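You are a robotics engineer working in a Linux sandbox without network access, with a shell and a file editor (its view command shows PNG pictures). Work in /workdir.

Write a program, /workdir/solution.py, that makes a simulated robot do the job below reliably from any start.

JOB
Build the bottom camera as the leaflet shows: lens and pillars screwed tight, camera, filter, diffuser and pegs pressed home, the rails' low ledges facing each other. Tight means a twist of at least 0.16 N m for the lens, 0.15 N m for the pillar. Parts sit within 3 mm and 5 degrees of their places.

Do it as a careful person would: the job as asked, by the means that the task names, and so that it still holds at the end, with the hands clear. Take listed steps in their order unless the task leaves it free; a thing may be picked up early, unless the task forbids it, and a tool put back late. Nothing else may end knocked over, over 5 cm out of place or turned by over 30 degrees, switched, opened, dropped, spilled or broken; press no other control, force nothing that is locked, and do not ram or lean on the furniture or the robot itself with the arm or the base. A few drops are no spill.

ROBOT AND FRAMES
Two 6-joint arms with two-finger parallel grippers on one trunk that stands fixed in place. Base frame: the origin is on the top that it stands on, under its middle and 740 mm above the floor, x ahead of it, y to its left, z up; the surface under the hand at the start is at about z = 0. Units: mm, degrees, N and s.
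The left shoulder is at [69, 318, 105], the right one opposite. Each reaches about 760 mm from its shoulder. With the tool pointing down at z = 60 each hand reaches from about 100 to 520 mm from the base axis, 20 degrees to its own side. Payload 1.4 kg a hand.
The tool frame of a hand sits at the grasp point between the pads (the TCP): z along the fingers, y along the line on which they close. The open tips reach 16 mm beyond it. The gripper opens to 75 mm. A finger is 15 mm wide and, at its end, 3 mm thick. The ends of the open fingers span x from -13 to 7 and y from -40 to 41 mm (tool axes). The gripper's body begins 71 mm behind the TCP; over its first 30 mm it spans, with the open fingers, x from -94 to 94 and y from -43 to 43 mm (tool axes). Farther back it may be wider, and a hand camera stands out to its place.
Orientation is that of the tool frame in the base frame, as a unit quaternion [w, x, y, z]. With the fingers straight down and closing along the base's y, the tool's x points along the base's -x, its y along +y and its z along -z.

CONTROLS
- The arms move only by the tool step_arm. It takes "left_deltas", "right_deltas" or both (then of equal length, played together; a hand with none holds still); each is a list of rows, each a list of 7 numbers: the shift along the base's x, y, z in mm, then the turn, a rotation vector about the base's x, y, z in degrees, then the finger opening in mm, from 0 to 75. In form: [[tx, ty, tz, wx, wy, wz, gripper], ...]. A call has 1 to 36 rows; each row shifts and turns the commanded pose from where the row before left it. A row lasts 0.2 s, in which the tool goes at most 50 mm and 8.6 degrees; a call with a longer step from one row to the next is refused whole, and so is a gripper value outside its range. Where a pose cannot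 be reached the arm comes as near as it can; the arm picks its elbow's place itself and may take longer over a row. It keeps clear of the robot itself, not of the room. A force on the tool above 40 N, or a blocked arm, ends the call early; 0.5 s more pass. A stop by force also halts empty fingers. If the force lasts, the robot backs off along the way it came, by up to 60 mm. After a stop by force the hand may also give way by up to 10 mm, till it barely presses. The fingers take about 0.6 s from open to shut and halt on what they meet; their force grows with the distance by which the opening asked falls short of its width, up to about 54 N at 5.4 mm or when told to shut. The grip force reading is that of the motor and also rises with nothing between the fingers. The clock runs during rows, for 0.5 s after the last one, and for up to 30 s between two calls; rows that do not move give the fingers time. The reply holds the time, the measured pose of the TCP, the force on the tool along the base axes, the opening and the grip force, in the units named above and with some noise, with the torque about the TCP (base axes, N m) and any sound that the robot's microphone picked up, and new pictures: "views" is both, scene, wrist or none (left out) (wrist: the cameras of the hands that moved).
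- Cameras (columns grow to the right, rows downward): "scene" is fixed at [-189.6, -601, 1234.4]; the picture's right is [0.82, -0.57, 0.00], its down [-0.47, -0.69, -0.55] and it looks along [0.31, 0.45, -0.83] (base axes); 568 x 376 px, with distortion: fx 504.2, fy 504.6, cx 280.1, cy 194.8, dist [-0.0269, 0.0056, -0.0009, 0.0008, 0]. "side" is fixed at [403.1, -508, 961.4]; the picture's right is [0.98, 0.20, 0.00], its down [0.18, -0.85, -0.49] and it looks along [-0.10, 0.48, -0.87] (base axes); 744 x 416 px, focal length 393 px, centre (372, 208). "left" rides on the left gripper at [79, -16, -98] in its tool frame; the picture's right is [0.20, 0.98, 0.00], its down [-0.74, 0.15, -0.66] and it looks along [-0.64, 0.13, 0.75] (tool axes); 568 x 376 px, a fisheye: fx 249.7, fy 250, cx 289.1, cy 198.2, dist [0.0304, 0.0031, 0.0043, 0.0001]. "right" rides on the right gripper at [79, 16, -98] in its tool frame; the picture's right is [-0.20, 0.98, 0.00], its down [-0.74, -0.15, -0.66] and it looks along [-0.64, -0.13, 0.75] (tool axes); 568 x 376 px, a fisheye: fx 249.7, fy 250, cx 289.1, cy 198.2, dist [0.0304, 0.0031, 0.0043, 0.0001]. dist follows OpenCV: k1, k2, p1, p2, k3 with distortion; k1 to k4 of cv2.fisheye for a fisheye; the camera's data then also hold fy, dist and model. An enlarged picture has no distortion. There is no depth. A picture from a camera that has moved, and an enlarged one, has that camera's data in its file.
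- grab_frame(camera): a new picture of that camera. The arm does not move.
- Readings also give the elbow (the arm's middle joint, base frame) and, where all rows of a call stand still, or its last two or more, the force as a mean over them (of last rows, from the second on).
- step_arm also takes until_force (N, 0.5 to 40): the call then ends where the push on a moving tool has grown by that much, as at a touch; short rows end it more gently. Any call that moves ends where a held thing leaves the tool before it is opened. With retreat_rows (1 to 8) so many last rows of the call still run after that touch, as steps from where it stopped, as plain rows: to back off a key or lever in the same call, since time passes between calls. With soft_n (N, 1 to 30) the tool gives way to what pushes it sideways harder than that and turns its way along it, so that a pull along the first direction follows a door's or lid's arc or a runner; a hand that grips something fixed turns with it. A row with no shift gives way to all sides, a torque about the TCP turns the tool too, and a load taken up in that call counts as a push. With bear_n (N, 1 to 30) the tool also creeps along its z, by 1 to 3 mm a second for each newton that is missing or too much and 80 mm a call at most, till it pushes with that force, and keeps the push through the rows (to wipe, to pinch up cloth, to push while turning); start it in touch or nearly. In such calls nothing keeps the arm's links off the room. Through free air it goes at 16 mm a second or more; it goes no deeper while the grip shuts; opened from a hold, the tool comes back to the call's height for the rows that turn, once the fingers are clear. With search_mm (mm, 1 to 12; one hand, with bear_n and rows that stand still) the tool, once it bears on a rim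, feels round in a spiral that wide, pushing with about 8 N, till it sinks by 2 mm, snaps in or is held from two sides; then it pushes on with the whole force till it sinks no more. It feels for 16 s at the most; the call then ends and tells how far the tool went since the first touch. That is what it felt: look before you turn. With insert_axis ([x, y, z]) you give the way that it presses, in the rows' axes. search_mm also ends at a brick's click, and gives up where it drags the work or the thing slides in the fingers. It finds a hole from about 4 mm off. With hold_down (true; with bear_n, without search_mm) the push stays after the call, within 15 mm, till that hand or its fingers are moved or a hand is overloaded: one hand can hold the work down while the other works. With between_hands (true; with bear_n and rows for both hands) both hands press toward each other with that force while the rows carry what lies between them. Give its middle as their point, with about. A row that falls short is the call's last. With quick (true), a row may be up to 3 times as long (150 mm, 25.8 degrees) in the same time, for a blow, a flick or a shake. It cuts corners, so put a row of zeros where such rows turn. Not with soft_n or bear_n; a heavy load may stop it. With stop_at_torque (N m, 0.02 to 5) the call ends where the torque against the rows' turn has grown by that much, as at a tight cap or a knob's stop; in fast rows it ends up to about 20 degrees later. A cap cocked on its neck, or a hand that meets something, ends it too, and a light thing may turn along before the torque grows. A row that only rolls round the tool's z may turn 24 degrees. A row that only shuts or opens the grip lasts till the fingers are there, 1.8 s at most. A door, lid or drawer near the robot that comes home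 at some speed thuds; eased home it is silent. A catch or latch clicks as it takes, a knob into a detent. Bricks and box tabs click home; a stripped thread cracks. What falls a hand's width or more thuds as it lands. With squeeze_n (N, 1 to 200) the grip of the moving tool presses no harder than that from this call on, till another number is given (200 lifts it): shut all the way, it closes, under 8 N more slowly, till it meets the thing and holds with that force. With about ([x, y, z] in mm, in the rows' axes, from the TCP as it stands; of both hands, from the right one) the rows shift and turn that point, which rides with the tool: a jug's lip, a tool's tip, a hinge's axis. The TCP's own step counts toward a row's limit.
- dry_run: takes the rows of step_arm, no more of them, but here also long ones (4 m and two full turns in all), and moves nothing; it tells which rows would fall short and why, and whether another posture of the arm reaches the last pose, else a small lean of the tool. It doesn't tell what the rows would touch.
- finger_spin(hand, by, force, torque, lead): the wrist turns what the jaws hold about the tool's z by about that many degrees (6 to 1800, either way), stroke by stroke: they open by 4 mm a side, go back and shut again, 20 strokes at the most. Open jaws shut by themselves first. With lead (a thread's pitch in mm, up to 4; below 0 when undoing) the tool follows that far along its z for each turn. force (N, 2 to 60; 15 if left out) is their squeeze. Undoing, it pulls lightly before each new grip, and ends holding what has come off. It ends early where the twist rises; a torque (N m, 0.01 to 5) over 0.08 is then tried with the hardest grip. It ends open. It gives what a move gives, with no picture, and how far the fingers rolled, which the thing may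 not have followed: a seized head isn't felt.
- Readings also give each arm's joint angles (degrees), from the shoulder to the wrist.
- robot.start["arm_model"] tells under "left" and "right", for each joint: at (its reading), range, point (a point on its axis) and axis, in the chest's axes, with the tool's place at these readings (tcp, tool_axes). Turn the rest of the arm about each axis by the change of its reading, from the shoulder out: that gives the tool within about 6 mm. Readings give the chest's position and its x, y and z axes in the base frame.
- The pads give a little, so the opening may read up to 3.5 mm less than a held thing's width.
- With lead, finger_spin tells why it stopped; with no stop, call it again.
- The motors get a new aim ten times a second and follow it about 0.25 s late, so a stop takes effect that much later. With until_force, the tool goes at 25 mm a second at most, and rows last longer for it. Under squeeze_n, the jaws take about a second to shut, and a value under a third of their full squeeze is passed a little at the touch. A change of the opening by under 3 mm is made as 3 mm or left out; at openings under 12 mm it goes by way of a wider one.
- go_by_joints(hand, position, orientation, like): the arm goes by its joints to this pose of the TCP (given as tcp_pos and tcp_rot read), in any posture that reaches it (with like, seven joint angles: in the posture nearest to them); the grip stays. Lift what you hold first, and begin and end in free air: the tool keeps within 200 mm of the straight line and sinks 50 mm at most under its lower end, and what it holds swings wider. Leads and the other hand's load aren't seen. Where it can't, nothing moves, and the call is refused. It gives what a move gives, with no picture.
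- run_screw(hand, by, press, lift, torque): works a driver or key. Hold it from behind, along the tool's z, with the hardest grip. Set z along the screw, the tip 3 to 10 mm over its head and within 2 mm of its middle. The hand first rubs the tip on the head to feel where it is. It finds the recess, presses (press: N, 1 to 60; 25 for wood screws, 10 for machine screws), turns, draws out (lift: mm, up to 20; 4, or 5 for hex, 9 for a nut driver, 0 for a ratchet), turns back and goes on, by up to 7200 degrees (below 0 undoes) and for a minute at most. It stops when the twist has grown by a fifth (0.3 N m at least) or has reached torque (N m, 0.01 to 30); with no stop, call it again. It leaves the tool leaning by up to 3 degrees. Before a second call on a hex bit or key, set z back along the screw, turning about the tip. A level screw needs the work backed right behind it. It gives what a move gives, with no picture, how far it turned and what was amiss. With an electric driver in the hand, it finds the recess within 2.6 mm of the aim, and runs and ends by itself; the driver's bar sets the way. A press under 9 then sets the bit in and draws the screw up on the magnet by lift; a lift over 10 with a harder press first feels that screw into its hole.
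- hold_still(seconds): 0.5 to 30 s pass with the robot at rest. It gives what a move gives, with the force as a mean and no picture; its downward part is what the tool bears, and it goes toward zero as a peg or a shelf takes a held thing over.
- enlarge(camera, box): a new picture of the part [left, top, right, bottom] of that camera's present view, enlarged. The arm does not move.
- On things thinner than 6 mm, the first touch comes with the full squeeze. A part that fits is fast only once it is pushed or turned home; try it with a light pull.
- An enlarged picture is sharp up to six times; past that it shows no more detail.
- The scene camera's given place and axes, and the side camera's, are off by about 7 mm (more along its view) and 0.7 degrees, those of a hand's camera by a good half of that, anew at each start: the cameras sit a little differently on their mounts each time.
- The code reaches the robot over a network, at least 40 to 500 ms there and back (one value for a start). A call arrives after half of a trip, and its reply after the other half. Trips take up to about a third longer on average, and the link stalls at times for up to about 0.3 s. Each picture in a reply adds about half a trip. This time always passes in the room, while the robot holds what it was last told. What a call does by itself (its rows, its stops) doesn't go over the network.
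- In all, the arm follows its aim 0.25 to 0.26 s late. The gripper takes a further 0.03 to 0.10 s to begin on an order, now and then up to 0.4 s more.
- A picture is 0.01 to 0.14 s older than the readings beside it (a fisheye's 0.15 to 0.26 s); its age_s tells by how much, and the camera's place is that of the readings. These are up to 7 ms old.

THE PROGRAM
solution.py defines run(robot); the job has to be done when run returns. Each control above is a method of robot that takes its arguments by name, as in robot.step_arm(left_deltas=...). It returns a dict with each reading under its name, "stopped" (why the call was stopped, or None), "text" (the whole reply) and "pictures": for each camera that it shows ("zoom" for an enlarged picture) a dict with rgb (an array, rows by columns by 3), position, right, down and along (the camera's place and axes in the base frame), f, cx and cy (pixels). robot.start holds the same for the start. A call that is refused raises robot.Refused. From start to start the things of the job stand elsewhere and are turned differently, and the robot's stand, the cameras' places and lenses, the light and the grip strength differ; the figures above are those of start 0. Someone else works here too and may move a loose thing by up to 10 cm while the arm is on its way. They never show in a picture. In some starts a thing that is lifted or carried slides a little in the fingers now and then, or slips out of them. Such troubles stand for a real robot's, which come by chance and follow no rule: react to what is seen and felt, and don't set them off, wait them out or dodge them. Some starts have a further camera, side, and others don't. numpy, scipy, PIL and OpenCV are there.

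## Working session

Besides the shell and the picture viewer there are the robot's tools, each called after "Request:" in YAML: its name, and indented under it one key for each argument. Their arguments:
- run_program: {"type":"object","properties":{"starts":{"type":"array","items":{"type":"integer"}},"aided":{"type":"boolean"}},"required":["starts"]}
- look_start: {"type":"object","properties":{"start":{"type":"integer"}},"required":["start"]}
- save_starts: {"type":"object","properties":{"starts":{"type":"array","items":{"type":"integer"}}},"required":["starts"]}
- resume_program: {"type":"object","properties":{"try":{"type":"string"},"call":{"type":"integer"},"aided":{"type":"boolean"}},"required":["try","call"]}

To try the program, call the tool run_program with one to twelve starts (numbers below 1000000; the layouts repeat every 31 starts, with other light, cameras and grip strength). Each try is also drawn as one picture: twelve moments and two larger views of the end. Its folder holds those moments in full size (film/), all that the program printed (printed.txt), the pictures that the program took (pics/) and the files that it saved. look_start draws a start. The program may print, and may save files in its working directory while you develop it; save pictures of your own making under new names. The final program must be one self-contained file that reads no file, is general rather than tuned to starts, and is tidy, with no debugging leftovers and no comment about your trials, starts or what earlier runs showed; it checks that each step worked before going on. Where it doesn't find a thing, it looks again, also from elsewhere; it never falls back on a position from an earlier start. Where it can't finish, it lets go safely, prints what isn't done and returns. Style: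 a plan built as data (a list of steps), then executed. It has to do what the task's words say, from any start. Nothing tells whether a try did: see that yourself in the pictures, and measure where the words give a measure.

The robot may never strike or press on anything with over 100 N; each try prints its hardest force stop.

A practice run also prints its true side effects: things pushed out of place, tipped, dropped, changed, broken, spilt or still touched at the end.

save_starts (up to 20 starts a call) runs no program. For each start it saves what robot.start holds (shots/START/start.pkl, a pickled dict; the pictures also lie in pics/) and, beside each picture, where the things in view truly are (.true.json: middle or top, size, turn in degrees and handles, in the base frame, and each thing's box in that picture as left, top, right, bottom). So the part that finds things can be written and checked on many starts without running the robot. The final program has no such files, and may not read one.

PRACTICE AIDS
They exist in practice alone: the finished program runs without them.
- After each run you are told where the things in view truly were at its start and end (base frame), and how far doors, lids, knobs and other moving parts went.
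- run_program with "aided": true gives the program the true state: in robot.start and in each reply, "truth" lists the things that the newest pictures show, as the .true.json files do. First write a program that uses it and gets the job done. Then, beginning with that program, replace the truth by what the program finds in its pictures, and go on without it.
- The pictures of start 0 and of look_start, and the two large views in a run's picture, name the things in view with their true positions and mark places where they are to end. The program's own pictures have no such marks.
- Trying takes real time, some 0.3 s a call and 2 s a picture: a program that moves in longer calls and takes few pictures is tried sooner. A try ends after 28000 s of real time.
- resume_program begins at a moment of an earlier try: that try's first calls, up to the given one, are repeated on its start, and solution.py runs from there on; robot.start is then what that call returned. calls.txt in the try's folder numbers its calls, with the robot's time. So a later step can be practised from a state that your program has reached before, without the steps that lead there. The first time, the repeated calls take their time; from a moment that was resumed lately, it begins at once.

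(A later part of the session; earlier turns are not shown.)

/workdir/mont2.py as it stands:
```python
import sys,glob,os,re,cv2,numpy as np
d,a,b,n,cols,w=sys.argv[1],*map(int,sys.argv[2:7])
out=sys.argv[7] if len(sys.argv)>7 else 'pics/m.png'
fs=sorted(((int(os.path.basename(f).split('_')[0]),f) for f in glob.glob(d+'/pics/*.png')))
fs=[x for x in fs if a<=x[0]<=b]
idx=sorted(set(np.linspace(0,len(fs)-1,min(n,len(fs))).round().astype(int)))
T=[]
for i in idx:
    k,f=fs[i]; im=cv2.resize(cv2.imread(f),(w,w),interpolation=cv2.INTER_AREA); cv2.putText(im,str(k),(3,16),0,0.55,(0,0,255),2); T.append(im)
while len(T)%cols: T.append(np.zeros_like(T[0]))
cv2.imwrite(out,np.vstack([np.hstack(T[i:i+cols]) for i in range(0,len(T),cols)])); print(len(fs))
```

```bash
cd /workdir; for d in runs/042_*; do echo "== $d"; ls $d | tr '\n' ' '; echo; f=$(ls $d/*.log $d/log* 2>/dev/null | head -1); [ -z "$f" ] && f=$d/printed.txt; grep -a -E "(peg|rail).*(END|hover|down)|(END|hover|down).*(peg|rail)|ROUTE (peg|rail)" $f | cut -c1-170 | tail -32; done | head -150; grep -n -A16 "def easiest_turn" dev/src/70*
```

```text
== runs/042_start16
c0.pkl c1.pkl c10.pkl c11.pkl c12.pkl c13.pkl c14.pkl c15.pkl c16.pkl c2.pkl c3.pkl c4.pkl c5.pkl c6.pkl c7.pkl c8.pkl c9.pkl calls.txt film film.png log.txt ov pics printed.txt solution.py texts.txt 
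[854 2066] ROUTE peg [('right', 5, array([ 324., -152.,   92.,    0.,   -0.,   -9.]))] 4.1
[881 2120]    REL hover [ 0.33  0.22 14.17 -0.11  0.29 -0.17] peg [324, -152, 139] yaw -160 tilt 1 z [105, 173]
[884 2126]    REL down [ 1.86 -0.75  5.75  0.25 -0.64 -0.23] peg [324, -152, 131] yaw -159 tilt 2 z [97, 165]
[892 2140]    REL END [  0.47   0.17  -0.73   0.58  -0.16 -15.  ] peg [324, -152, 125] yaw -160 tilt 2 z [91, 159]
[892 2140] ROUTE peg [('right', 5, array([ 315., -207.,   92.,    0.,   -0.,   -9.]))] 3.7
[921 2202]    REL hover [-0.72  0.21 15.26  0.02  0.1   0.15] peg [315, -209, 140] yaw -54 tilt 0 z [107, 174]
[924 2208]    REL down [-0.67  0.76  7.4  -0.35 -0.11 -0.39] peg [314, -209, 133] yaw -55 tilt 1 z [99, 166]
[933 2225]    REL hover [ 1.04 -0.   13.64  0.01  0.14  0.08] peg [316, -208, 139] yaw -55 tilt 0 z [105, 172]
[936 2231]    REL down [ 0.83 -0.42  5.57 -0.21 -0.72 -0.1 ] peg [316, -208, 131] yaw -55 tilt 1 z [97, 164]
[944 2246]    REL END [ 0.51  0.33 -0.14  0.28 -0.65 75.  ] peg [316, -208, 125] yaw -55 tilt 1 z [91, 159]
[944 2246] ROUTE peg [('right', 3, array([ 189., -187.,   91.,    0.,   -0.,   -9.]))] 2.7
[969 2301]    REL hover [ 0.56 -0.57 14.27  0.16 -0.19  0.13] peg [190, -187, 138] yaw -114 tilt 1 z [105, 172]
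[972 2306]    REL down [-0.22 -0.23  5.64 -0.18  0.   -0.08] peg [190, -187, 130] yaw -114 tilt 0 z [96, 163]
[979 2318]    REL END [-0.29 -0.08  0.75 -0.05 -0.45 30.  ] peg [190, -187, 125] yaw -114 tilt 1 z [91, 158]
[979 2318] ROUTE peg [('right', 3, array([ 198., -132.,   91.,    0.,   -0.,   -9.]))] 2.8
[1002 2364]    REL hover [-0.38 -0.09 13.82 -0.16  0.04  0.09] peg [190, -187, 125] yaw -114 tilt 0 z [91, 158]
[1005 2370]    REL down [ 0.33 -0.09  5.25 -0.15 -0.05  0.28] peg [190, -187, 125] yaw -114 tilt 0 z [91, 158]
[1012 2381]    REL END [ 0.12  0.24 -0.19 -0.02  0.09 60.  ] peg [190, -187, 125] yaw -114 tilt 0 z [91, 158]
[1012 2381] ROUTE rail [('right', 3, array([ 261., -142.,  149.,    0.,   -0.,   -9.]))] 8.0
[1031 2421]    REL hover [-0.32 -0.56 14.9  -0.03  0.24 -0.05] rail [261, -143, 172] yaw -9 tilt 1 z [164, 180]
[1034 2426]    REL down [ 0.15 -0.9   0.28  0.22 -0.07  0.16] rail [261, -143, 158] yaw -9 tilt 1 z [149, 166]
[1037 2432]    REL END [ 0.08 -0.7  -0.02 -0.39  0.46  0.32] rail [262, -143, 157] yaw -9 tilt 0 z [149, 165]
[1037 2432] ROUTE rail [('right', 8, array([ 252., -197.,  149.,   -0.,   -0.,  171.]))] 10.6
[1058 2473]    REL hover [ 0.46 -0.88 15.35 -0.1  -0.22  0.02] rail [252, -198, 172] yaw 171 tilt 5 z [163, 181]
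[1061 2477]    REL down [ 0.71  0.62  1.25  0.01  0.05 -0.14] rail [252, -199, 158] yaw 171 tilt 5 z [149, 167]
[1064 2482]    REL END [ 0.75  0.5   0.2   0.12 -0.45 -0.11] rail [252, -198, 157] yaw 171 tilt 0 z [149, 165]
== runs/042_start17
c0.pkl c1.pkl c10.pkl c11.pkl c12.pkl c13.pkl c14.pkl c15.pkl c16.pkl c2.pkl c3.pkl c4.pkl c5.pkl c6.pkl c7.pkl c8.pkl c9.pkl calls.txt film film.png log.txt ov pics printed.txt solution.py texts.txt 
[1297 2900] ROUTE peg [('left', 3, array([249., -89.,  90.,  -0.,   1., -55.]))] 2.7
[1317 2946]    REL hover [-0.56 -0.44 14.85 -0.11  0.09  0.18] peg [447, 216, 40] yaw -91 tilt 0 z [6, 73]
[1320 2951]    REL down [-1.59 -1.4   6.6  -0.2  -0.23  0.04] peg [447, 216, 40] yaw -91 tilt 0 z [6, 73]
[1332 2977]    REL hover [-0.7  -0.42 13.39 -0.33  0.08  0.12] peg [447, 216, 40] yaw -91 tilt 0 z [6, 73]
[1335 2982]    REL down [-1.14 -0.52  6.69 -0.1  -0.2   0.26] peg [447, 216, 40] yaw -91 tilt 0 z [6, 73]
[1347 3008]    REL hover [-2.01 -0.92 13.53 -0.19  0.02 -0.08] peg [447, 216, 40] yaw -91 tilt 0 z [6, 73]
[1350 3014]    REL down [-2.4  -1.25  6.46 -0.15 -0.19  0.41] peg [447, 216, 40] yaw -91 tilt 0 z [6, 73]
[1362 3038]    REL hover [ 1.38 -0.63 14.67 -0.19 -0.23 -0.04] peg [447, 216, 40] yaw -91 tilt 0 z [6, 73]
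[1365 3043]    REL down [ 0.4  -0.    5.82 -0.    0.23  0.41] peg [447, 216, 40] yaw -91 tilt 0 z [6, 73]
[1373 3059]    REL END [  0.57  -0.18  -0.87  -0.22   0.05 -30.  ] peg [447, 216, 40] yaw -91 tilt 0 z [6, 73]
[1373 3059] ROUTE peg [('left', 3, array([ 203., -121.,   90.,   -0.,    0.,  -55.]))] 3.3
[1394 3105]    REL hover [ 0.55  0.19 14.34 -0.16  0.03  0.18] peg [205, -123, 140] yaw -100 tilt 1 z [106, 174]
[1397 3110]    REL down [ 1.16  0.09  5.45 -0.11 -0.4   0.01] peg [205, -123, 132] yaw -100 tilt 2 z [98, 165]
[1405 3125]    REL END [ 0.4  -0.09 -1.4   0.08 -0.37 15.  ] peg [205, -123, 125] yaw -100 tilt 1 z [91, 159]
[1405 3125] ROUTE peg [('left', 3, array([130., -16.,  91.,  -0.,   0., -55.]))] 3.2
[1424 3168]    REL hover [-0.68 -0.2  13.17  0.02  0.05  0.14] peg [132, -17, 139] yaw -175 tilt 1 z [105, 172]
[1427 3172]    REL down [ 0.47  0.18  6.09 -0.08 -0.75  0.18] peg [132, -17, 131] yaw -175 tilt 1 z [98, 165]
[1435 3187]    REL END [ 0.16  0.16 -0.47 -0.28 -0.66  0.  ] peg [133, -17, 125] yaw -175 tilt 1 z [91, 159]
[1435 3187] ROUTE peg [('left', 3, array([175.,  16.,  90.,  -0.,   0., -55.]))] 2.4
[1458 3234]    REL hover [-0.17 -0.4  12.83 -0.07 -0.13  0.17] peg [179, 14, 137] yaw -175 tilt 1 z [104, 171]
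[1461 3239]    REL down [ 0.2   0.16  6.08 -0.19 -0.38  0.14] peg [178, 15, 131] yaw -175 tilt 1 z [97, 165]
[1470 3256]    REL END [ 0.05 -0.15  0.08 -0.41 -0.26  0.  ] peg [179, 14, 125] yaw -175 tilt 1 z [91, 158]
[1470 3256] ROUTE rail [('left', 3, array([212., -36., 148.,  -0.,   0., -55.]))] 4.2
[1490 3290] ROUTE rail [('left', 14, array([212., -36., 148.,  -0.,   0., -55.]))] 6.4
[1515 3339]    REL hover [-0.41  0.63 14.61  0.03 -0.    0.23] rail [216, -37, 172] yaw -55 tilt 0 z [163, 180]
[1518 3344]    REL down [-0.77  0.14  0.08 -0.26  0.05  0.46] rail [215, -38, 157] yaw -55 tilt 0 z [149, 165]
[1521 3350]    REL END [-0.29 -0.27  0.07 -0.34 -0.13 -0.13] rail [215, -38, 157] yaw -55 tilt 0 z [149, 165]
[1521 3350] ROUTE rail [('right', 15, array([ 316.,  174.,    0.,   -0.,   -0., -156.])), ('left', 10, array([166., -68., 149.,   0.,   0., 125.]))] 15.0
[1544 3402] ROUTE rail [('right', 7, array([166., -68., 149.,   0.,   0., 125.]))] 14.3
[1567 3449]    REL hover [-0.57 -2.85 15.01 -0.02 -0.09 -0.25] rail [169, -71, 172] yaw 125 tilt 10 z [163, 181]
[1570 3454]    REL down [-0.46  0.08  1.61 -0.32 -0.29 -0.1 ] rail [169, -72, 158] yaw 125 tilt 11 z [149, 168]
[1573 3460]    REL END [-0.37  0.15  0.63  0.03 -0.58  0.05] rail [170, -71, 157] yaw 125 tilt 0 z [149, 165]
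== runs/042_start18
c0.pkl c1.pkl c10.pkl c11.pkl c12.pkl c13.pkl c14.pkl c15.pkl c16.pkl c2.pkl c3.pkl c4.pkl c5.pkl c6.pkl c7.pkl c8.pkl c9.pkl calls.txt film film.png log.txt ov pics printed.txt solution.py texts.txt 
[1430 3295] ROUTE peg [('left', 3, array([354., -15.,  90.,   1.,   0., -89.]))] 2.3
[1462 3364]    REL hover [-0.55 -0.16  9.57  0.36  0.31  0.15] peg [349, -15, 135] yaw -134 tilt 1 z [102, 169]
[1465 3369]    REL down [-0.31 -0.27  6.44  0.06 -0.24  0.01] peg [348, -14, 133] yaw -134 tilt 2 z [99, 167]
[1487 3412]    REL hover [ 0.51 -0.62 12.87 -0.06 -0.05 -0.06] peg [349, -15, 139] yaw -134 tilt 1 z [105, 173]
[1490 3417]    REL down [-1.36 -0.65  5.65 -0.17  0.03 -0.12] peg [347, -14, 133] yaw -134 tilt 1 z [99, 166]
[1508 3454]    REL hover [-2.7   0.43 15.4  -0.02 -0.1  -0.09] peg [347, -13, 142] yaw -134 tilt 1 z [108, 175]
[1511 3458]    REL down [-1.12 -0.61  6.23 -0.15 -0.38 -0.13] peg [347, -14, 133] yaw -134 tilt 2 z [99, 167]
[1527 3492]    REL hover [ 1.2   0.26 14.11  0.01  0.11  0.17] peg [350, -15, 141] yaw -134 tilt 1 z [107, 174]
[1530 3497]    REL down [ 2.04  0.25  4.47 -0.01  0.15 -0.2 ] peg [351, -15, 131] yaw -134 tilt 2 z [98, 165]
[1539 3515]    REL END [ 0.04  0.52 -1.28 -0.37  0.14 60.  ] peg [351, -15, 125] yaw -134 tilt 1 z [91, 159]
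[1539 3515] ROUTE peg [('left', 3, array([298., -15.,  90.,   1.,  -0., -89.]))] 2.3
[1559 3565]    REL hover [ 0.46  0.41 13.69  0.15  0.36  0.05] peg [295, -15, 139] yaw -180 tilt 1 z [106, 173]
[1562 3571]    REL down [ 1.35 -0.17  4.97  0.1  -0.26  0.26] peg [295, -15, 132] yaw -179 tilt 1 z [98, 165]
[1570 3585]    REL END [ 0.52  0.62 -0.87 -0.24 -0.03 15.  ] peg [296, -15, 125] yaw -179 tilt 1 z [91, 158]
[1570 3585] ROUTE peg [('left', 1, array([296., 113.,  91.,   1.,   0., -89.]))] 1.5
[1591 3630]    REL hover [-0.68 -0.06 12.64 -0.07  0.14 -0.01] peg [296, -15, 125] yaw -179 tilt 1 z [91, 158]
[1594 3635]    REL down [0.22 0.03 7.22 0.16 0.11 0.08] peg [296, -15, 125] yaw -179 tilt 1 z [91, 158]
[1599 3646]    REL hover [ 0.52 -0.42 14.98  0.17 -0.24  0.21] peg [296, -15, 125] yaw -179 tilt 1 z [91, 158]
[1602 3652]    REL down [ 0.2  -0.13  6.8   0.12  0.41 -0.13] peg [296, -15, 125] yaw -179 tilt 1 z [91, 158]
[1611 3668]    REL END [ 0.08 -0.17  0.77 -0.08  0.03 30.  ] peg [296, -15, 125] yaw -179 tilt 0 z [91, 158]
[1611 3668] ROUTE peg [('left', 1, array([352., 114.,  91.,   0.,  -0., -89.]))] 2.6
[1634 3713]    REL hover [-0.47  0.05 13.3   0.02  0.15 -0.09] peg [350, 114, 138] yaw -135 tilt 1 z [104, 172]
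[1637 3718]    REL down [ 0.87  0.39  5.53  0.2  -0.79  0.07] peg [350, 114, 131] yaw -135 tilt 2 z [98, 165]
[1646 3734]    REL END [-0.08  0.33 -0.4   0.33 -0.4  60.  ] peg [350, 113, 125] yaw -134 tilt 1 z [91, 158]
[1646 3734] ROUTE rail [('right', 0, array([ 223., -487.,    0.,    0.,    0.,   62.])), ('right', 15, array([353.,  49., 149.,   0.,  -0., -89.]))] 12.7
[1705 3850]    REL hover [-0.13  0.15 13.49 -0.31 -0.24 -0.2 ] rail [351, 49, 171] yaw -90 tilt 1 z [162, 179]
[1708 3855]    REL down [-1.64 -0.38  0.77  0.31  0.83  0.24] rail [351, 49, 158] yaw -90 tilt 2 z [149, 168]
[1711 3862]    REL END [-0.49  0.12 -0.   -0.42  0.02 -0.1 ] rail [351, 49, 157] yaw -90 tilt 0 z [149, 165]
[1711 3862] ROUTE rail [('left', 8, array([297.,  48., 149.,  -0.,  -0.,  91.]))] 8.5
[1745 3930]    REL hover [-1.29  0.75 14.25  0.17 -0.04 -0.07] rail [294, 48, 171] yaw 90 tilt 1 z [162, 180]
[1748 3935]    REL down [-0.32 -0.96  1.15 -0.08  0.04 -0.08] rail [296, 49, 158] yaw 90 tilt 1 z [149, 167]
[1751 3942]    REL END [ 0.27 -0.84  1.03  0.09 -0.24 -0.14] rail [296, 49, 157] yaw 90 tilt 0 z [149, 165]
== runs/042_start19
c0.pkl c1.pkl c10.pkl c11.pkl c12.pkl c13.pkl c14.pkl c15.pkl c16.pkl c2.pkl c3.pkl c4.pkl c5.pkl c6.pkl c7.pkl c8.pkl c9.pkl calls.txt film film.png log.txt ov pics printed.txt solution.py texts.txt 
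[1100 3054] ROUTE peg [('left', 5, array([393., -72.,  91.,   0.,   0., -89.]))] 3.1
[1125 3123]    REL hover [-0.23 -0.75 13.05 -0.11 -0.08  0.01] peg [391, -78, 137] yaw -121 tilt 1 z [103, 170]
[1128 3130]    REL down [ 0.47 -1.86  7.66 -0.33 -0.46 -0.45] peg [391, -78, 133] yaw -121 tilt 1 z [99, 166]
[1133 3143]    REL hover [ 0.75 -0.14 13.71  0.15  0.25  0.01] peg [393, -78, 138] yaw -121 tilt 1 z [104, 171]
[1136 3150]    REL down [-0.18  0.04  6.38 -0.04 -0.54 -0.17] peg [393, -76, 132] yaw -121 tilt 1 z [98, 165]
[1144 3170]    REL END [-0.12 -0.27  0.16 -0.2  -0.09 60.  ] peg [393, -76, 125] yaw -121 tilt 1 z [91, 158]
[1144 3170] ROUTE peg [('left', 5, array([337., -72.,  91.,   0.,   0., -90.]))] 4.1
[1165 3224]    REL hover [ 0.6   0.58 12.82 -0.03  0.11  0.19] peg [337, -76, 137] yaw -135 tilt 1 z [104, 171]
[1168 3230]    REL down [ 0.85 -0.31  5.14 -0.13 -0.84 -0.03] peg [337, -76, 131] yaw -136 tilt 1 z [98, 165]
[1175 3247]    REL END [ 0.14 -0.06  0.04  0.38 -0.86 75.  ] peg [337, -76, 125] yaw -135 tilt 0 z [91, 158]
[1175 3247] ROUTE peg [('left', 3, array([336.,  56.,  92.,   0.,   0., -90.]))] 2.1
[1196 3303]    REL hover [-0.85 -0.02 13.44  0.11 -0.15 -0.05] peg [337, 53, 138] yaw 164 tilt 1 z [104, 172]
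[1199 3310]    REL down [-0.09  0.17  6.48 -0.06 -0.15 -0.  ] peg [338, 53, 132] yaw 164 tilt 1 z [98, 165]
[1207 3329]    REL END [-0.72 -0.28  0.83  0.25 -1.22 30.  ] peg [338, 53, 125] yaw 164 tilt 1 z [91, 159]
[1207 3329] ROUTE peg [('left', 3, array([392.,  57.,  92.,   0.,   0., -90.]))] 2.7
[1234 3394]    REL hover [-0.23  1.11 13.49  0.22  0.16 -0.08] peg [338, 53, 125] yaw 164 tilt 1 z [91, 159]
[1237 3400]    REL down [ 0.29  0.06  6.67 -0.   -0.67  0.15] peg [338, 53, 125] yaw 164 tilt 1 z [91, 158]
[1245 3418]    REL END [-0.5   0.4  -0.92  0.16 -0.03 60.  ] peg [338, 53, 125] yaw 164 tilt 1 z [91, 158]
[1245 3418] ROUTE rail [('right', 14, array([230., 242.,   0.,   0.,   0.,  41.])), ('left', 14, array([393.,  -8., 149.,   0.,   0., -90.]))] 15.9
[1299 3544] ROUTE rail [('right', 14, array([281., 209.,   0.,   0.,   0.,  19.])), ('left', 14, array([392.,  -8., 149.,   0.,   0., -90.]))] 20.0
[1325 3623] ROUTE rail [('right', 5, array([243., 207.,   0.,   0.,   0.,  52.])), ('left', 5, array([392.,  -8., 149.,   0.,   0., -90.]))] 21.5
[1385 3776]    REL hover [-0.88  0.73 14.76  0.07 -0.05  0.28] rail [394, -11, 172] yaw -91 tilt 1 z [164, 181]
[1388 3783]    REL down [-2.05  0.51 -1.61  0.59  0.39  0.17] rail [393, -11, 158] yaw -91 tilt 1 z [149, 166]
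[1391 3791]    REL END [-0.98 -0.08 -0.02  0.49 -0.17 -0.12] rail [393, -11, 157] yaw -91 tilt 0 z [149, 165]
[1391 3791] ROUTE rail [('right', 15, array([ 287.,  229.,    0.,   -0.,   -0., -144.])), ('left', 12, array([337.,  -8., 149.,   0.,  -0.,  90.]))] 23.2
[1443 3936]    REL hover [ 0.63 -0.06 13.86  0.2  -0.11  0.3 ] rail [338, -11, 171] yaw 90 tilt 1 z [163, 179]
[1446 3942]    REL down [ 2.23  0.1  -0.26 -0.21 -0.32 -0.04] rail [338, -10, 158] yaw 90 tilt 0 z [149, 166]
[1449 3949]    REL END [ 0.99 -0.07 -0.18 -0.07  0.35 -0.01] rail [338, -10, 157] yaw 89 tilt 0 z [149, 165]
== runs/042_start20
c0.pkl c1.pkl c10.pkl c11.pkl c12.pkl c13.pkl c14.pkl c15.pkl c16.pkl c2.pkl c3.pkl c4.pkl c5.pkl c6.pkl c7.pkl c8.pkl c9.pkl calls.txt film film.png log.txt ov pics printed.txt solution.py texts.txt 
[943 2345] ROUTE peg [('right', 1, array([ 310., -278.,   91.,    0.,    0.,  -95.]))] 1.8
[961 2391]    REL hover [ 0.46  0.14 13.85 -0.46 -0.11 -0.01] peg [339, 54, 40] yaw -89 tilt 0 z [6, 73]
[964 2396]    REL down [ 1.   -0.41  4.83 -0.27 -0.99  0.14] peg [339, 54, 40] yaw -89 tilt 0 z [6, 73]
[972 2409]    REL END [  0.23   0.4   -0.56   0.08  -0.41 105.  ] peg [339, 54, 40] yaw -89 tilt 0 z [6, 73]
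[972 2409] ROUTE peg [('right', 3, array([ 254., -274.,   91.,    1.,    0.,  -95.]))] 3.1
[1001 2472]    REL hover [-0.43 -0.77 14.34  0.04  0.07 -0.01] peg [253, -282, 138] yaw -110 tilt 1 z [104, 172]
[1004 2477]    REL down [-0.63  0.1   5.77  0.09 -0.09 -0.14] peg [253, -281, 130] yaw -110 tilt 2 z [96, 164]
[1011 2488]    REL END [  0.19  -0.38   0.86   0.34  -0.77 135.  ] peg [253, -281, 125] yaw -110 tilt 2 z [91, 159]
[1011 2488] ROUTE peg [('left', 5, array([ 264., -146.,   92.,    1.,    0.,  -95.]))] 3.4
[1031 2534]    REL hover [-0.11  0.41 13.15  0.05 -0.06  0.14] peg [266, -154, 138] yaw -125 tilt 0 z [105, 172]
[1034 2540]    REL down [-0.37 -0.12  7.24 -0.02 -0.68 -0.2 ] peg [265, -153, 132] yaw -125 tilt 1 z [99, 166]
[1039 2551]    REL hover [-0.21  0.71 13.19  0.48 -0.11 -0.14] peg [266, -154, 138] yaw -125 tilt 1 z [104, 172]
[1042 2558]    REL down [-0.32 -0.19  6.98 -0.24 -0.64  0.2 ] peg [266, -153, 132] yaw -125 tilt 0 z [98, 165]
[1050 2575]    REL END [-0.31 -0.26 -0.22 -0.22 -0.26 30.  ] peg [266, -153, 125] yaw -124 tilt 0 z [91, 158]
[1050 2575] ROUTE peg [('right', 1, array([ 320., -151.,   92.,    0.,    0.,  -95.]))] 1.3
[1072 2627]    REL hover [-0.34  0.52 13.23 -0.03  0.02  0.14] peg [320, -159, 139] yaw -110 tilt 1 z [106, 173]
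[1075 2632]    REL down [ 1.43 -0.22  5.11 -0.19 -1.32 -0.21] peg [320, -159, 131] yaw -110 tilt 2 z [97, 165]
[1082 2644]    REL END [ -0.05  -0.13  -0.88   1.03  -0.72 120.  ] peg [320, -159, 125] yaw -110 tilt 2 z [91, 159]
[1082 2644] ROUTE rail [('right', 7, array([ 315., -215.,  149.,    0.,    0.,  -95.]))] 8.7
[1099 2678]    REL hover [-0.16  0.75 14.35  0.23 -0.01  0.11] rail [315, -223, 171] yaw -95 tilt 4 z [162, 181]
[1102 2683]    REL down [ 1.31 -0.46  1.51  0.58 -0.18 -0.07] rail [314, -224, 158] yaw -95 tilt 4 z [149, 168]
[1105 2688]    REL END [ 1.25 -0.88  0.77  0.57 -0.75  0.13] rail [314, -224, 158] yaw -95 tilt 1 z [149, 166]
69:def easiest_turn(cell, arm, part, grasp, T, leeway=STRAIGHT):
70-    """Of the turns that leave a part at T looking the same, or nearly, the best one for a grasp."""
71-    obstacles = cell.obstacles(arm, [part], alone=True)
72-    costs = np.concatenate([hold_costs(arm, part.kind.turns, [grasp], T, obstacles, skew)[0] for skew in leeway])
73-    if not np.isfinite(costs.min()):
74-        raise Trouble(f"the {part.kind.name} can't be held there")
75-    turns = np.vstack([part.kind.turns @ skew for skew in leeway])
76-    tools = T @ turns @ grasp.tool
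77-    rolling = np.nan_to_num(np.abs(arm.solve(tools)[:, 5] - arm.angles[5]))
78-    sights = np.linspace(T[:3, 3] + 12 * EZ, (tools @ arm.camera_place.value)[:, :3, 3], 14, axis=1)[:, 1:-1]
79-    return turns[np.argmin(costs + rolling / 200 + 1.5 * (obstacles.gaps(sights, np.zeros(12)) < 2))]
80-
81-
82-def stopovers(cell, part, rests, obstacles, count):
83-    """Random poses in which a part can rest on the free table."""
84-    balls = part.shape.balls()
85-    places = pose(RANDOM.uniform((60, -520, 0), (500, 520, 0), (2000, 3))) \
```

```bash
cd /workdir; python mont2.py runs/043_start100 1253 1300 15 5 384 pics/m1.png; python mont2.py runs/043_start100 1600 3466 63 9 213 pics/m2.png
```

```text
18
705
```

View /workdir/pics/m1.png

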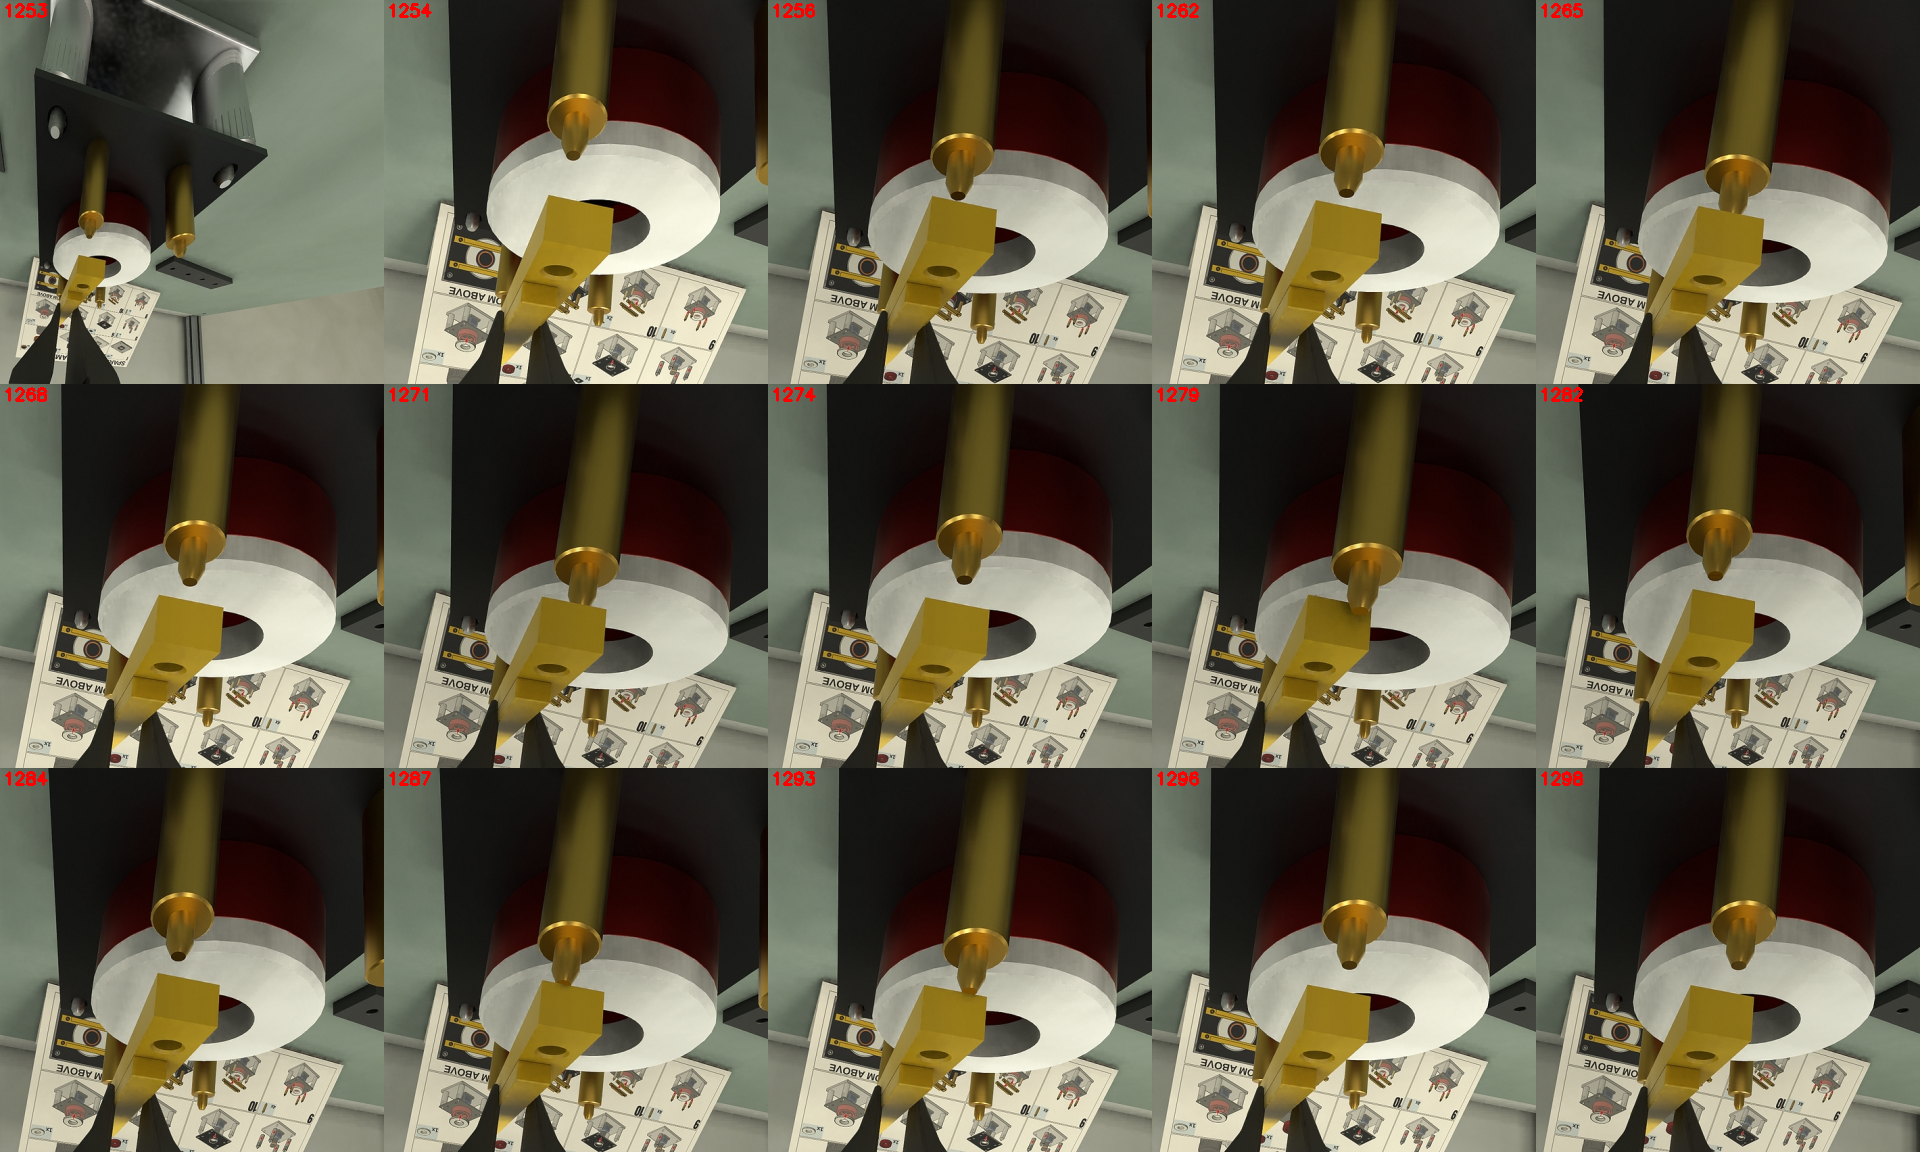

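View /workdir/pics/m2.png

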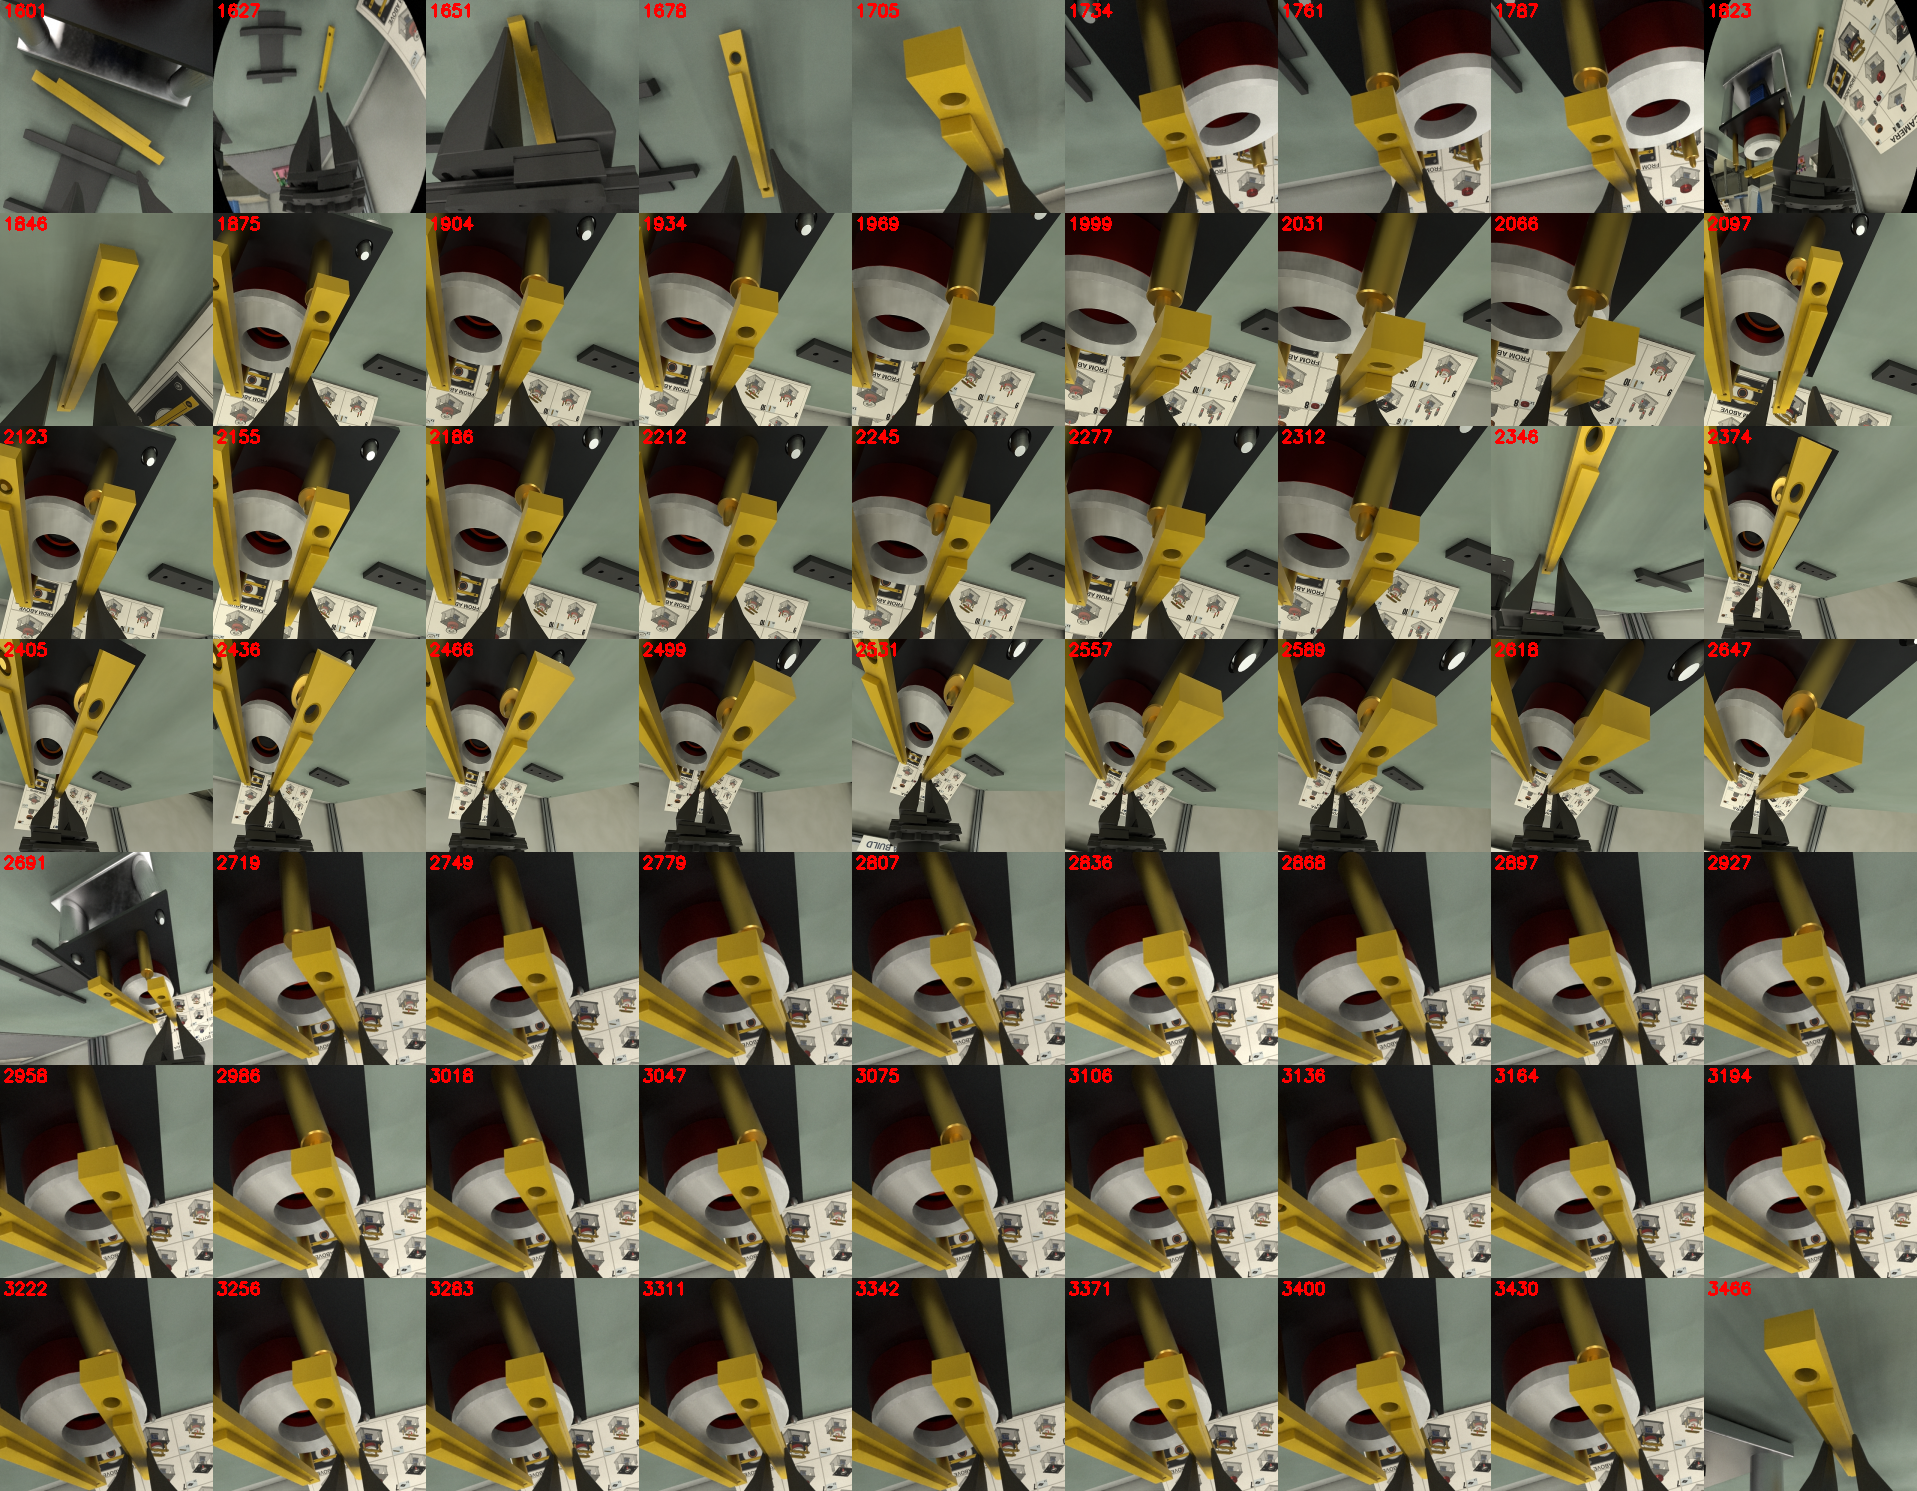

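```bash
cd /workdir/dev; cat t52.py | head -50; cat src/3_vision*; cat ../runs/043_start100/pics/1262_zoom.json; sed -n '/^class Unknown/,$p' src/1_geo*
```

```text
from t50 import *
cell,at,_=setup('042_start23','c4')
P_=[q for q in cell.parts if q.kind is PILLAR and not q.parent]; print([q.middle.round() for q in P_])
for l in open('/workdir/runs/042_start23/log.txt'):
    if 'ROUTE pillar' in l: print(l[:250])
import itertools
for k,p in enumerate(P_):
    keep=p.value.copy(); p.reset(pose((100,-150,0))@PILLAR.rests[0],resting(1,1))
    for calls in ([645,648,651],[645,648,651,662,664,666,668,670,672,675,677,679,681,683,685]):
        scans=[Scan(cell,at(n),p) for n in calls]
        S=sorted([s for r in PILLAR.rests for s in seek(cell,scans,p,r)],key=lambda s:-s.merit)
        print(k,[(s.middle.round().tolist(),lean(s.pose).round(),round(s.merit,2)) for s in S])
    p.value=keep
# ---------------------------------------------------------------- estimation

class Unknown:
    """Six numbers of the filter's state: a pose within a parent, or six joint offsets."""

    def __init__(self, state, value, sigma, parent=None):
        self.state, self.value, self.parent = state, value, parent
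        self.index = slice(len(state.covariance), len(state.covariance) + 6)
        state.unknowns.append(self)
        state.covariance = np.pad(state.covariance, (0, 6))
        self.loosen(sigma)

    def spread(self, sigma):
        """The covariance that goes with six standard deviations."""
        return np.diag(np.square(sigma))

    def loosen(self, sigma, keep=1):
        """Keeps a share of the present uncertainty and adds to it."""
        covariance = self.state.covariance
        covariance[self.index] *= keep
        covariance[:, self.index] *= keep
        covariance[self.index, self.index] += self.spread(sigma)

    def reset(self, value, sigma, parent=None):
        self.value, self.parent = value, parent
        self.loosen(sigma, 0)

    def nudge(self, d):
        self.value = self.value + d if self.value.ndim == 1 else nudged(self.value, d)

    @property
    def pose(self):
        return self.parent.pose @ self.value if self.parent else self.value

    def jacobian(self):
        """How the state moves this frame, as a motion of the base frame."""
        outer = self.parent.pose if self.parent else np.eye(4)
        J = self.parent.jacobian() if self.parent else np.zeros((6, len(self.state.covariance)))
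        J[:, self.index] += adjoint(outer @ pose(self.value[:3, 3]))
        return J


class State:
    """An error-state Kalman filter."""

    def __init__(self):
        self.unknowns, self.covariance = [], np.zeros((0, 0))

    @contextmanager
    def undone(self):
        """Whatever is added or learnt within this block is forgotten after it."""
        unknowns, covariance = [(each, each.value) for each in self.unknowns], self.covariance.copy()
        yield
        self.unknowns, self.covariance = [each for each, _ in unknowns], covariance
        for each, value in unknowns:
            each.value = value

    def relative(self, camera, part):
        """A part's pose in a camera, with Jacobian and covariance in the part's own axes."""
        J = adjoint(inv(part.pose)) @ (part.jacobian() - camera.jacobian())
        return inv(camera.pose) @ part.pose, J, J @ self.covariance @ J.T

    def update(self, J, information, pull, noise):
        """Takes in the likelihood exp(pull.d - d.information.d / 2), blurred by noise, of d = J x."""
        blur = inv(np.eye(6) + information @ noise)
        information, pull, cross = blur @ information, blur @ pull, self.covariance @ J.T
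        gain = cross @ inv(np.eye(6) + information @ J @ cross)
        self.covariance -= gain @ information @ cross.T
        self.covariance = (self.covariance + self.covariance.T) / 2
        change = gain @ pull
        for unknown in self.unknowns:
            unknown.nudge(change[unknown.index])


@dataclass
class Fit:
    """A shape's pose in a camera, as its edges in one picture tell it."""
    pose: np.ndarray
    points: np.ndarray  # the shape's edge points that are in view
    hits: np.ndarray    # from 0 to 1: how well each of them lies on an edge in the picture
    share: float        # what share of all its edge points they are
    cover: float        # and of as many as were expected in view
    information: np.ndarray
    pull: np.ndarray
    surprise: float     # squared distance from the expected pose, in standard deviations

    @property
    def quality(self):
        return self.hits.mean()

    @property
    def merit(self):
        """The quality, less what is owed to having few points in view."""
        return 0.25 + (self.quality - 0.25) * min(1, self.cover)

    def evidence(self, rival, detail):
        """What the edge points that two fits don't share say for this one and against its rival."""
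        apart = norm(self.points[:, None] - rival.points, axis=2) > detail
        return (self.hits[apart.all(1)] - 0.45).sum() - (rival.hits[apart.all(0)] - 0.45).sum()


def contrast(gradient, colour_weight):
    grey = gradient.mean(-1, keepdims=True)
    return np.sqrt(grey[..., 0] ** 2 + colour_weight * ((gradient - grey) ** 2).sum(-1))


class View:
    """One picture of a hand's camera, whole (fisheye) or enlarged (pinhole)."""

    def __init__(self, picture):
        self.rgb, self.maps = picture["rgb"], {}
        self.size = np.array(self.rgb.shape[1::-1])
        self.focal = np.array([picture["f"], picture.get("fy", picture["f"])])
        self.centre = np.array([picture["cx"], picture["cy"]])
        self.fisheye = list(picture["dist"]) if picture.get("model") == "fisheye" else None
        self.read_pose = from_axes(*(picture[key] for key in ("position", "right", "down", "along")))
        self.image = cv2.GaussianBlur(np.sqrt(self.rgb.astype(np.float32) * 160 + 400), (0, 0), 0.8)

    def pixels(self, points):
        if self.fisheye is None:
            return points[..., :2] / np.maximum(points[..., 2:], 1e-3) * self.focal + self.centre
        angle = np.arctan2(norm(points[..., :2], axis=-1), points[..., 2])
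        bent = angle * np.polyval([*self.fisheye[::-1], 1], angle ** 2)
        return unit(points[..., :2]) * bent[..., None] * self.focal + self.centre

    def rays(self, uv):
        """The inverse of pixels()."""
        flat, angles = (uv - self.centre) / self.focal, np.linspace(0, 1.5, 60)
        if self.fisheye is None:
            return unit(np.c_[flat, np.ones(len(flat))])
        angle = np.interp(norm(flat, axis=-1), angles * np.polyval([*self.fisheye[::-1], 1], angles ** 2), angles)
        return np.concatenate([unit(flat) * np.sin(angle)[..., None], np.cos(angle)[..., None]], -1)

    def shows(self, points, border=4):
        uv = self.pixels(points)
        return (unit(points)[..., 2] > 0.45) & ((uv > border) & (uv < self.size - 1 - border)).all(-1)

    def project_edges(self, T, points, along):
        """Pixels and pixel normals of edge points."""
        uv = self.pixels(apply(T, points))
        tangent = unit(self.pixels(apply(T, points + 0.1 * along)) - uv)
        return uv, tangent[..., ::-1] * (1, -1)

    def edge_jacobian(self, T, points, uv, normals):
        moved = self.pixels(apply(T @ motion(0.01 * np.eye(6)), points))
        return ((moved - uv) * normals).sum(-1).T / 0.01

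    def edges_across(self, uv, normals, reach):
        """Offsets and strengths of the three clearest picture edges along each normal."""
        steps = np.arange(-reach - 2, reach + 3)
        lines = uv[:, None] + steps[:, None] * normals[:, None]
        sideways = normals[:, None, ::-1] * (1, -1)
        profile = sum(cv2.remap(self.image, (lines + k * sideways).astype(np.float32), None,
                                cv2.INTER_LINEAR, borderMode=cv2.BORDER_REPLICATE) for k in (-2, 0, 2))
        slope = contrast((profile[:, 2:] - profile[:, :-2]) / 6, 4)
        before, here, after = slope[:, :-2], slope[:, 1:-1], slope[:, 2:]
        strength = np.where((here >= before) & (here > after) & (here > 1.2), here, 0)
        offset = steps[2:-2] + (before - after) / np.minimum(before - 2 * here + after, -1e-6) / 2
        best = np.argsort(-strength, axis=1)[:, :3]
        return (np.take_along_axis(np.where(strength > 0, offset, 1e3), best, 1),
                np.take_along_axis(strength, best, 1))

    def stripes(self, T, radius, z0, z1):
        """How clearly a cylinder at T shows lines along it, between two heights."""
        points = radius * unit(inv(T)[:3, 3] * (1, 1, 0)) + np.outer(np.linspace(z0, z1, 9), EZ)
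        reach = int(radius / 2 * self.focal[0] / norm(T[:3, 3])) + 1
        return np.log1p(self.edges_across(*self.project_edges(T, points, EZ), reach)[1][:, 2].mean())

    def edge_maps(self, scale):
        """Blurred maps of the edges of eight directions, in a picture scaled down."""
        if scale in self.maps:
            return self.maps[scale]
        image = cv2.resize(self.image, None, fx=scale, fy=scale, interpolation=cv2.INTER_AREA)
        dx, dy = cv2.Sobel(image, -1, 1, 0) / 8, cv2.Sobel(image, -1, 0, 1) / 8
        slopes = [contrast(dx * np.cos(a) + dy * np.sin(a), 25) for a in np.arange(8) * np.pi / 8]
        maps = np.array([np.clip((slopes[k] - slopes[k - 4] - 1) / 6, 0, 1) for k in range(8)], np.float32)
        maps = np.array([cv2.GaussianBlur(m, (0, 0), 1.2) for m in maps])
        maps[:, [0, -1]] = maps[:, :, [0, -1]] = 0
        self.maps[scale] = maps
        return maps

    def search(self, T, covariance, points, along, spread):
        """A few poses near T that put the edge points on picture edges; a random search."""
        scale = 2 ** min(0, round(2 * np.log2(max(5 / spread, 0.7 * norm(T[:3, 3]) / self.focal[0]))) / 2)
        maps, root = self.edge_maps(scale), np.linalg.cholesky(covariance)
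        pick = RANDOM.permutation(len(points))[:70]
        best = np.zeros((1, 6))
        for count, width in ((1200, 1.2), (700, 0.4), (400, 0.15)):
            tried = best[RANDOM.integers(len(best), size=count)] + width * RANDOM.normal(size=(count, 6))
            tried[:len(best)] = best
            uv, normals = self.project_edges(T @ motion(tried @ root.T), points[pick], along[pick])
            direction = np.round(np.arctan2(normals[..., 1], normals[..., 0]) * 8 / np.pi).astype(int) % 8
            u, v = ((uv + 0.5) * scale).astype(int).clip(0, np.array(maps.shape[:0:-1]) - 1).transpose(2, 0, 1)
            score = maps[direction, v, u].mean(1) - 0.001 * (tried ** 2).sum(1)
            best = tried[np.argsort(-score)[:20]]
        return list(T @ motion(best[[0, 2, 8]] @ root.T)), 2.5 / scale

    def fit(self, shape, expected, covariance, hidden):
        """Fits a shape near an expected pose; hidden() masks points that other things cover."""
        def visible(T):
            points, along = shape.edges(inv(T)[:3, 3], self.focal[0])
            shown = self.shows(apply(T, points))
            shown[shown] = ~hidden(apply(T, points[shown]))
            return points[shown], along[shown], shown.mean()

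        def refine(T, reach):
            for reach in np.ceil([reach + tolerance, reach / 2 + tolerance, 2 + tolerance]).astype(int):
                points, along, share = visible(T)
                if len(points) < 12:
                    return None
                uv, normals = self.project_edges(T, points, along)
                offsets, strengths = self.edges_across(uv, normals, reach)
                J, so_far = self.edge_jacobian(T, points, uv, normals), twist(inv(expected) @ T)
                d, rows = np.zeros(6), np.arange(len(points))
                for width in np.geomspace(reach, max(reach / 4, tolerance), 5):
                    misses = (offsets - (J @ d)[:, None]) / width
                    weights = np.minimum(strengths / 6, 1) / (1 + misses ** 2) ** 2
                    chosen = weights.argmax(1)
                    weight, offset = weights[rows, chosen] / width ** 2, offsets[rows, chosen]
                    information, pull = J.T @ (J * weight[:, None]), J.T @ (weight * offset)
                    d = np.linalg.solve(information + prior, pull - prior @ so_far)
                T = T @ motion(d)
            on_edge = np.abs(offsets - (J @ d)[:, None]) < tolerance
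            hits = (on_edge * np.minimum(strengths / 3, 1)).max(1)
            return Fit(T, apply(T, points), hits, share, len(points) / count, information,
                       pull + information @ so_far, (so_far + d) @ prior @ (so_far + d))

        points, along, _ = visible(expected)
        if (count := len(points)) < 12:
            return None
        covariance = covariance + 0.01 * np.eye(6)
        prior = inv(covariance)
        tolerance = 0.6 + 0.12 * self.focal[0] / norm(expected[:3, 3])
        J = self.edge_jacobian(expected, points, *self.project_edges(expected, points, along))
        spread = np.sqrt(((J @ covariance) * J).sum(1).mean())
        fits = [refine(expected, min(2.5 * spread, 10))]
        for _ in range((1 if self.fisheye else 3) if spread > 2.5 else 0):
            starts, reach = self.search(expected, covariance, points, along, spread)
            fits += [refine(T, reach) for T in starts]
            if any(fit and fit.quality > 0.58 for fit in fits):
                break
        return max(filter(None, fits), key=lambda fit: fit.merit - 0.002 * fit.surprise, default=None)


{"position": [223.0, 46.6, 209.3], "right": [-0.2239, 0.9734, -0.0496], "down": [0.2105, 0.098, 0.9726], "along": [0.9516, 0.2073, -0.2269], "f": 538.5, "cx": 190.0, "cy": 521.4, "age_s": 0.194}
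```

Request:
save_starts:
  starts: [100,27]

```text
shots/100: start.pkl, pics/000_scene.true.json, pics/000_right.true.json, pics/000_left.true.json, pics/000_side.true.json
shots/27: start.pkl, pics/000_scene.true.json, pics/000_right.true.json, pics/000_left.true.json, pics/000_side.true.json
```

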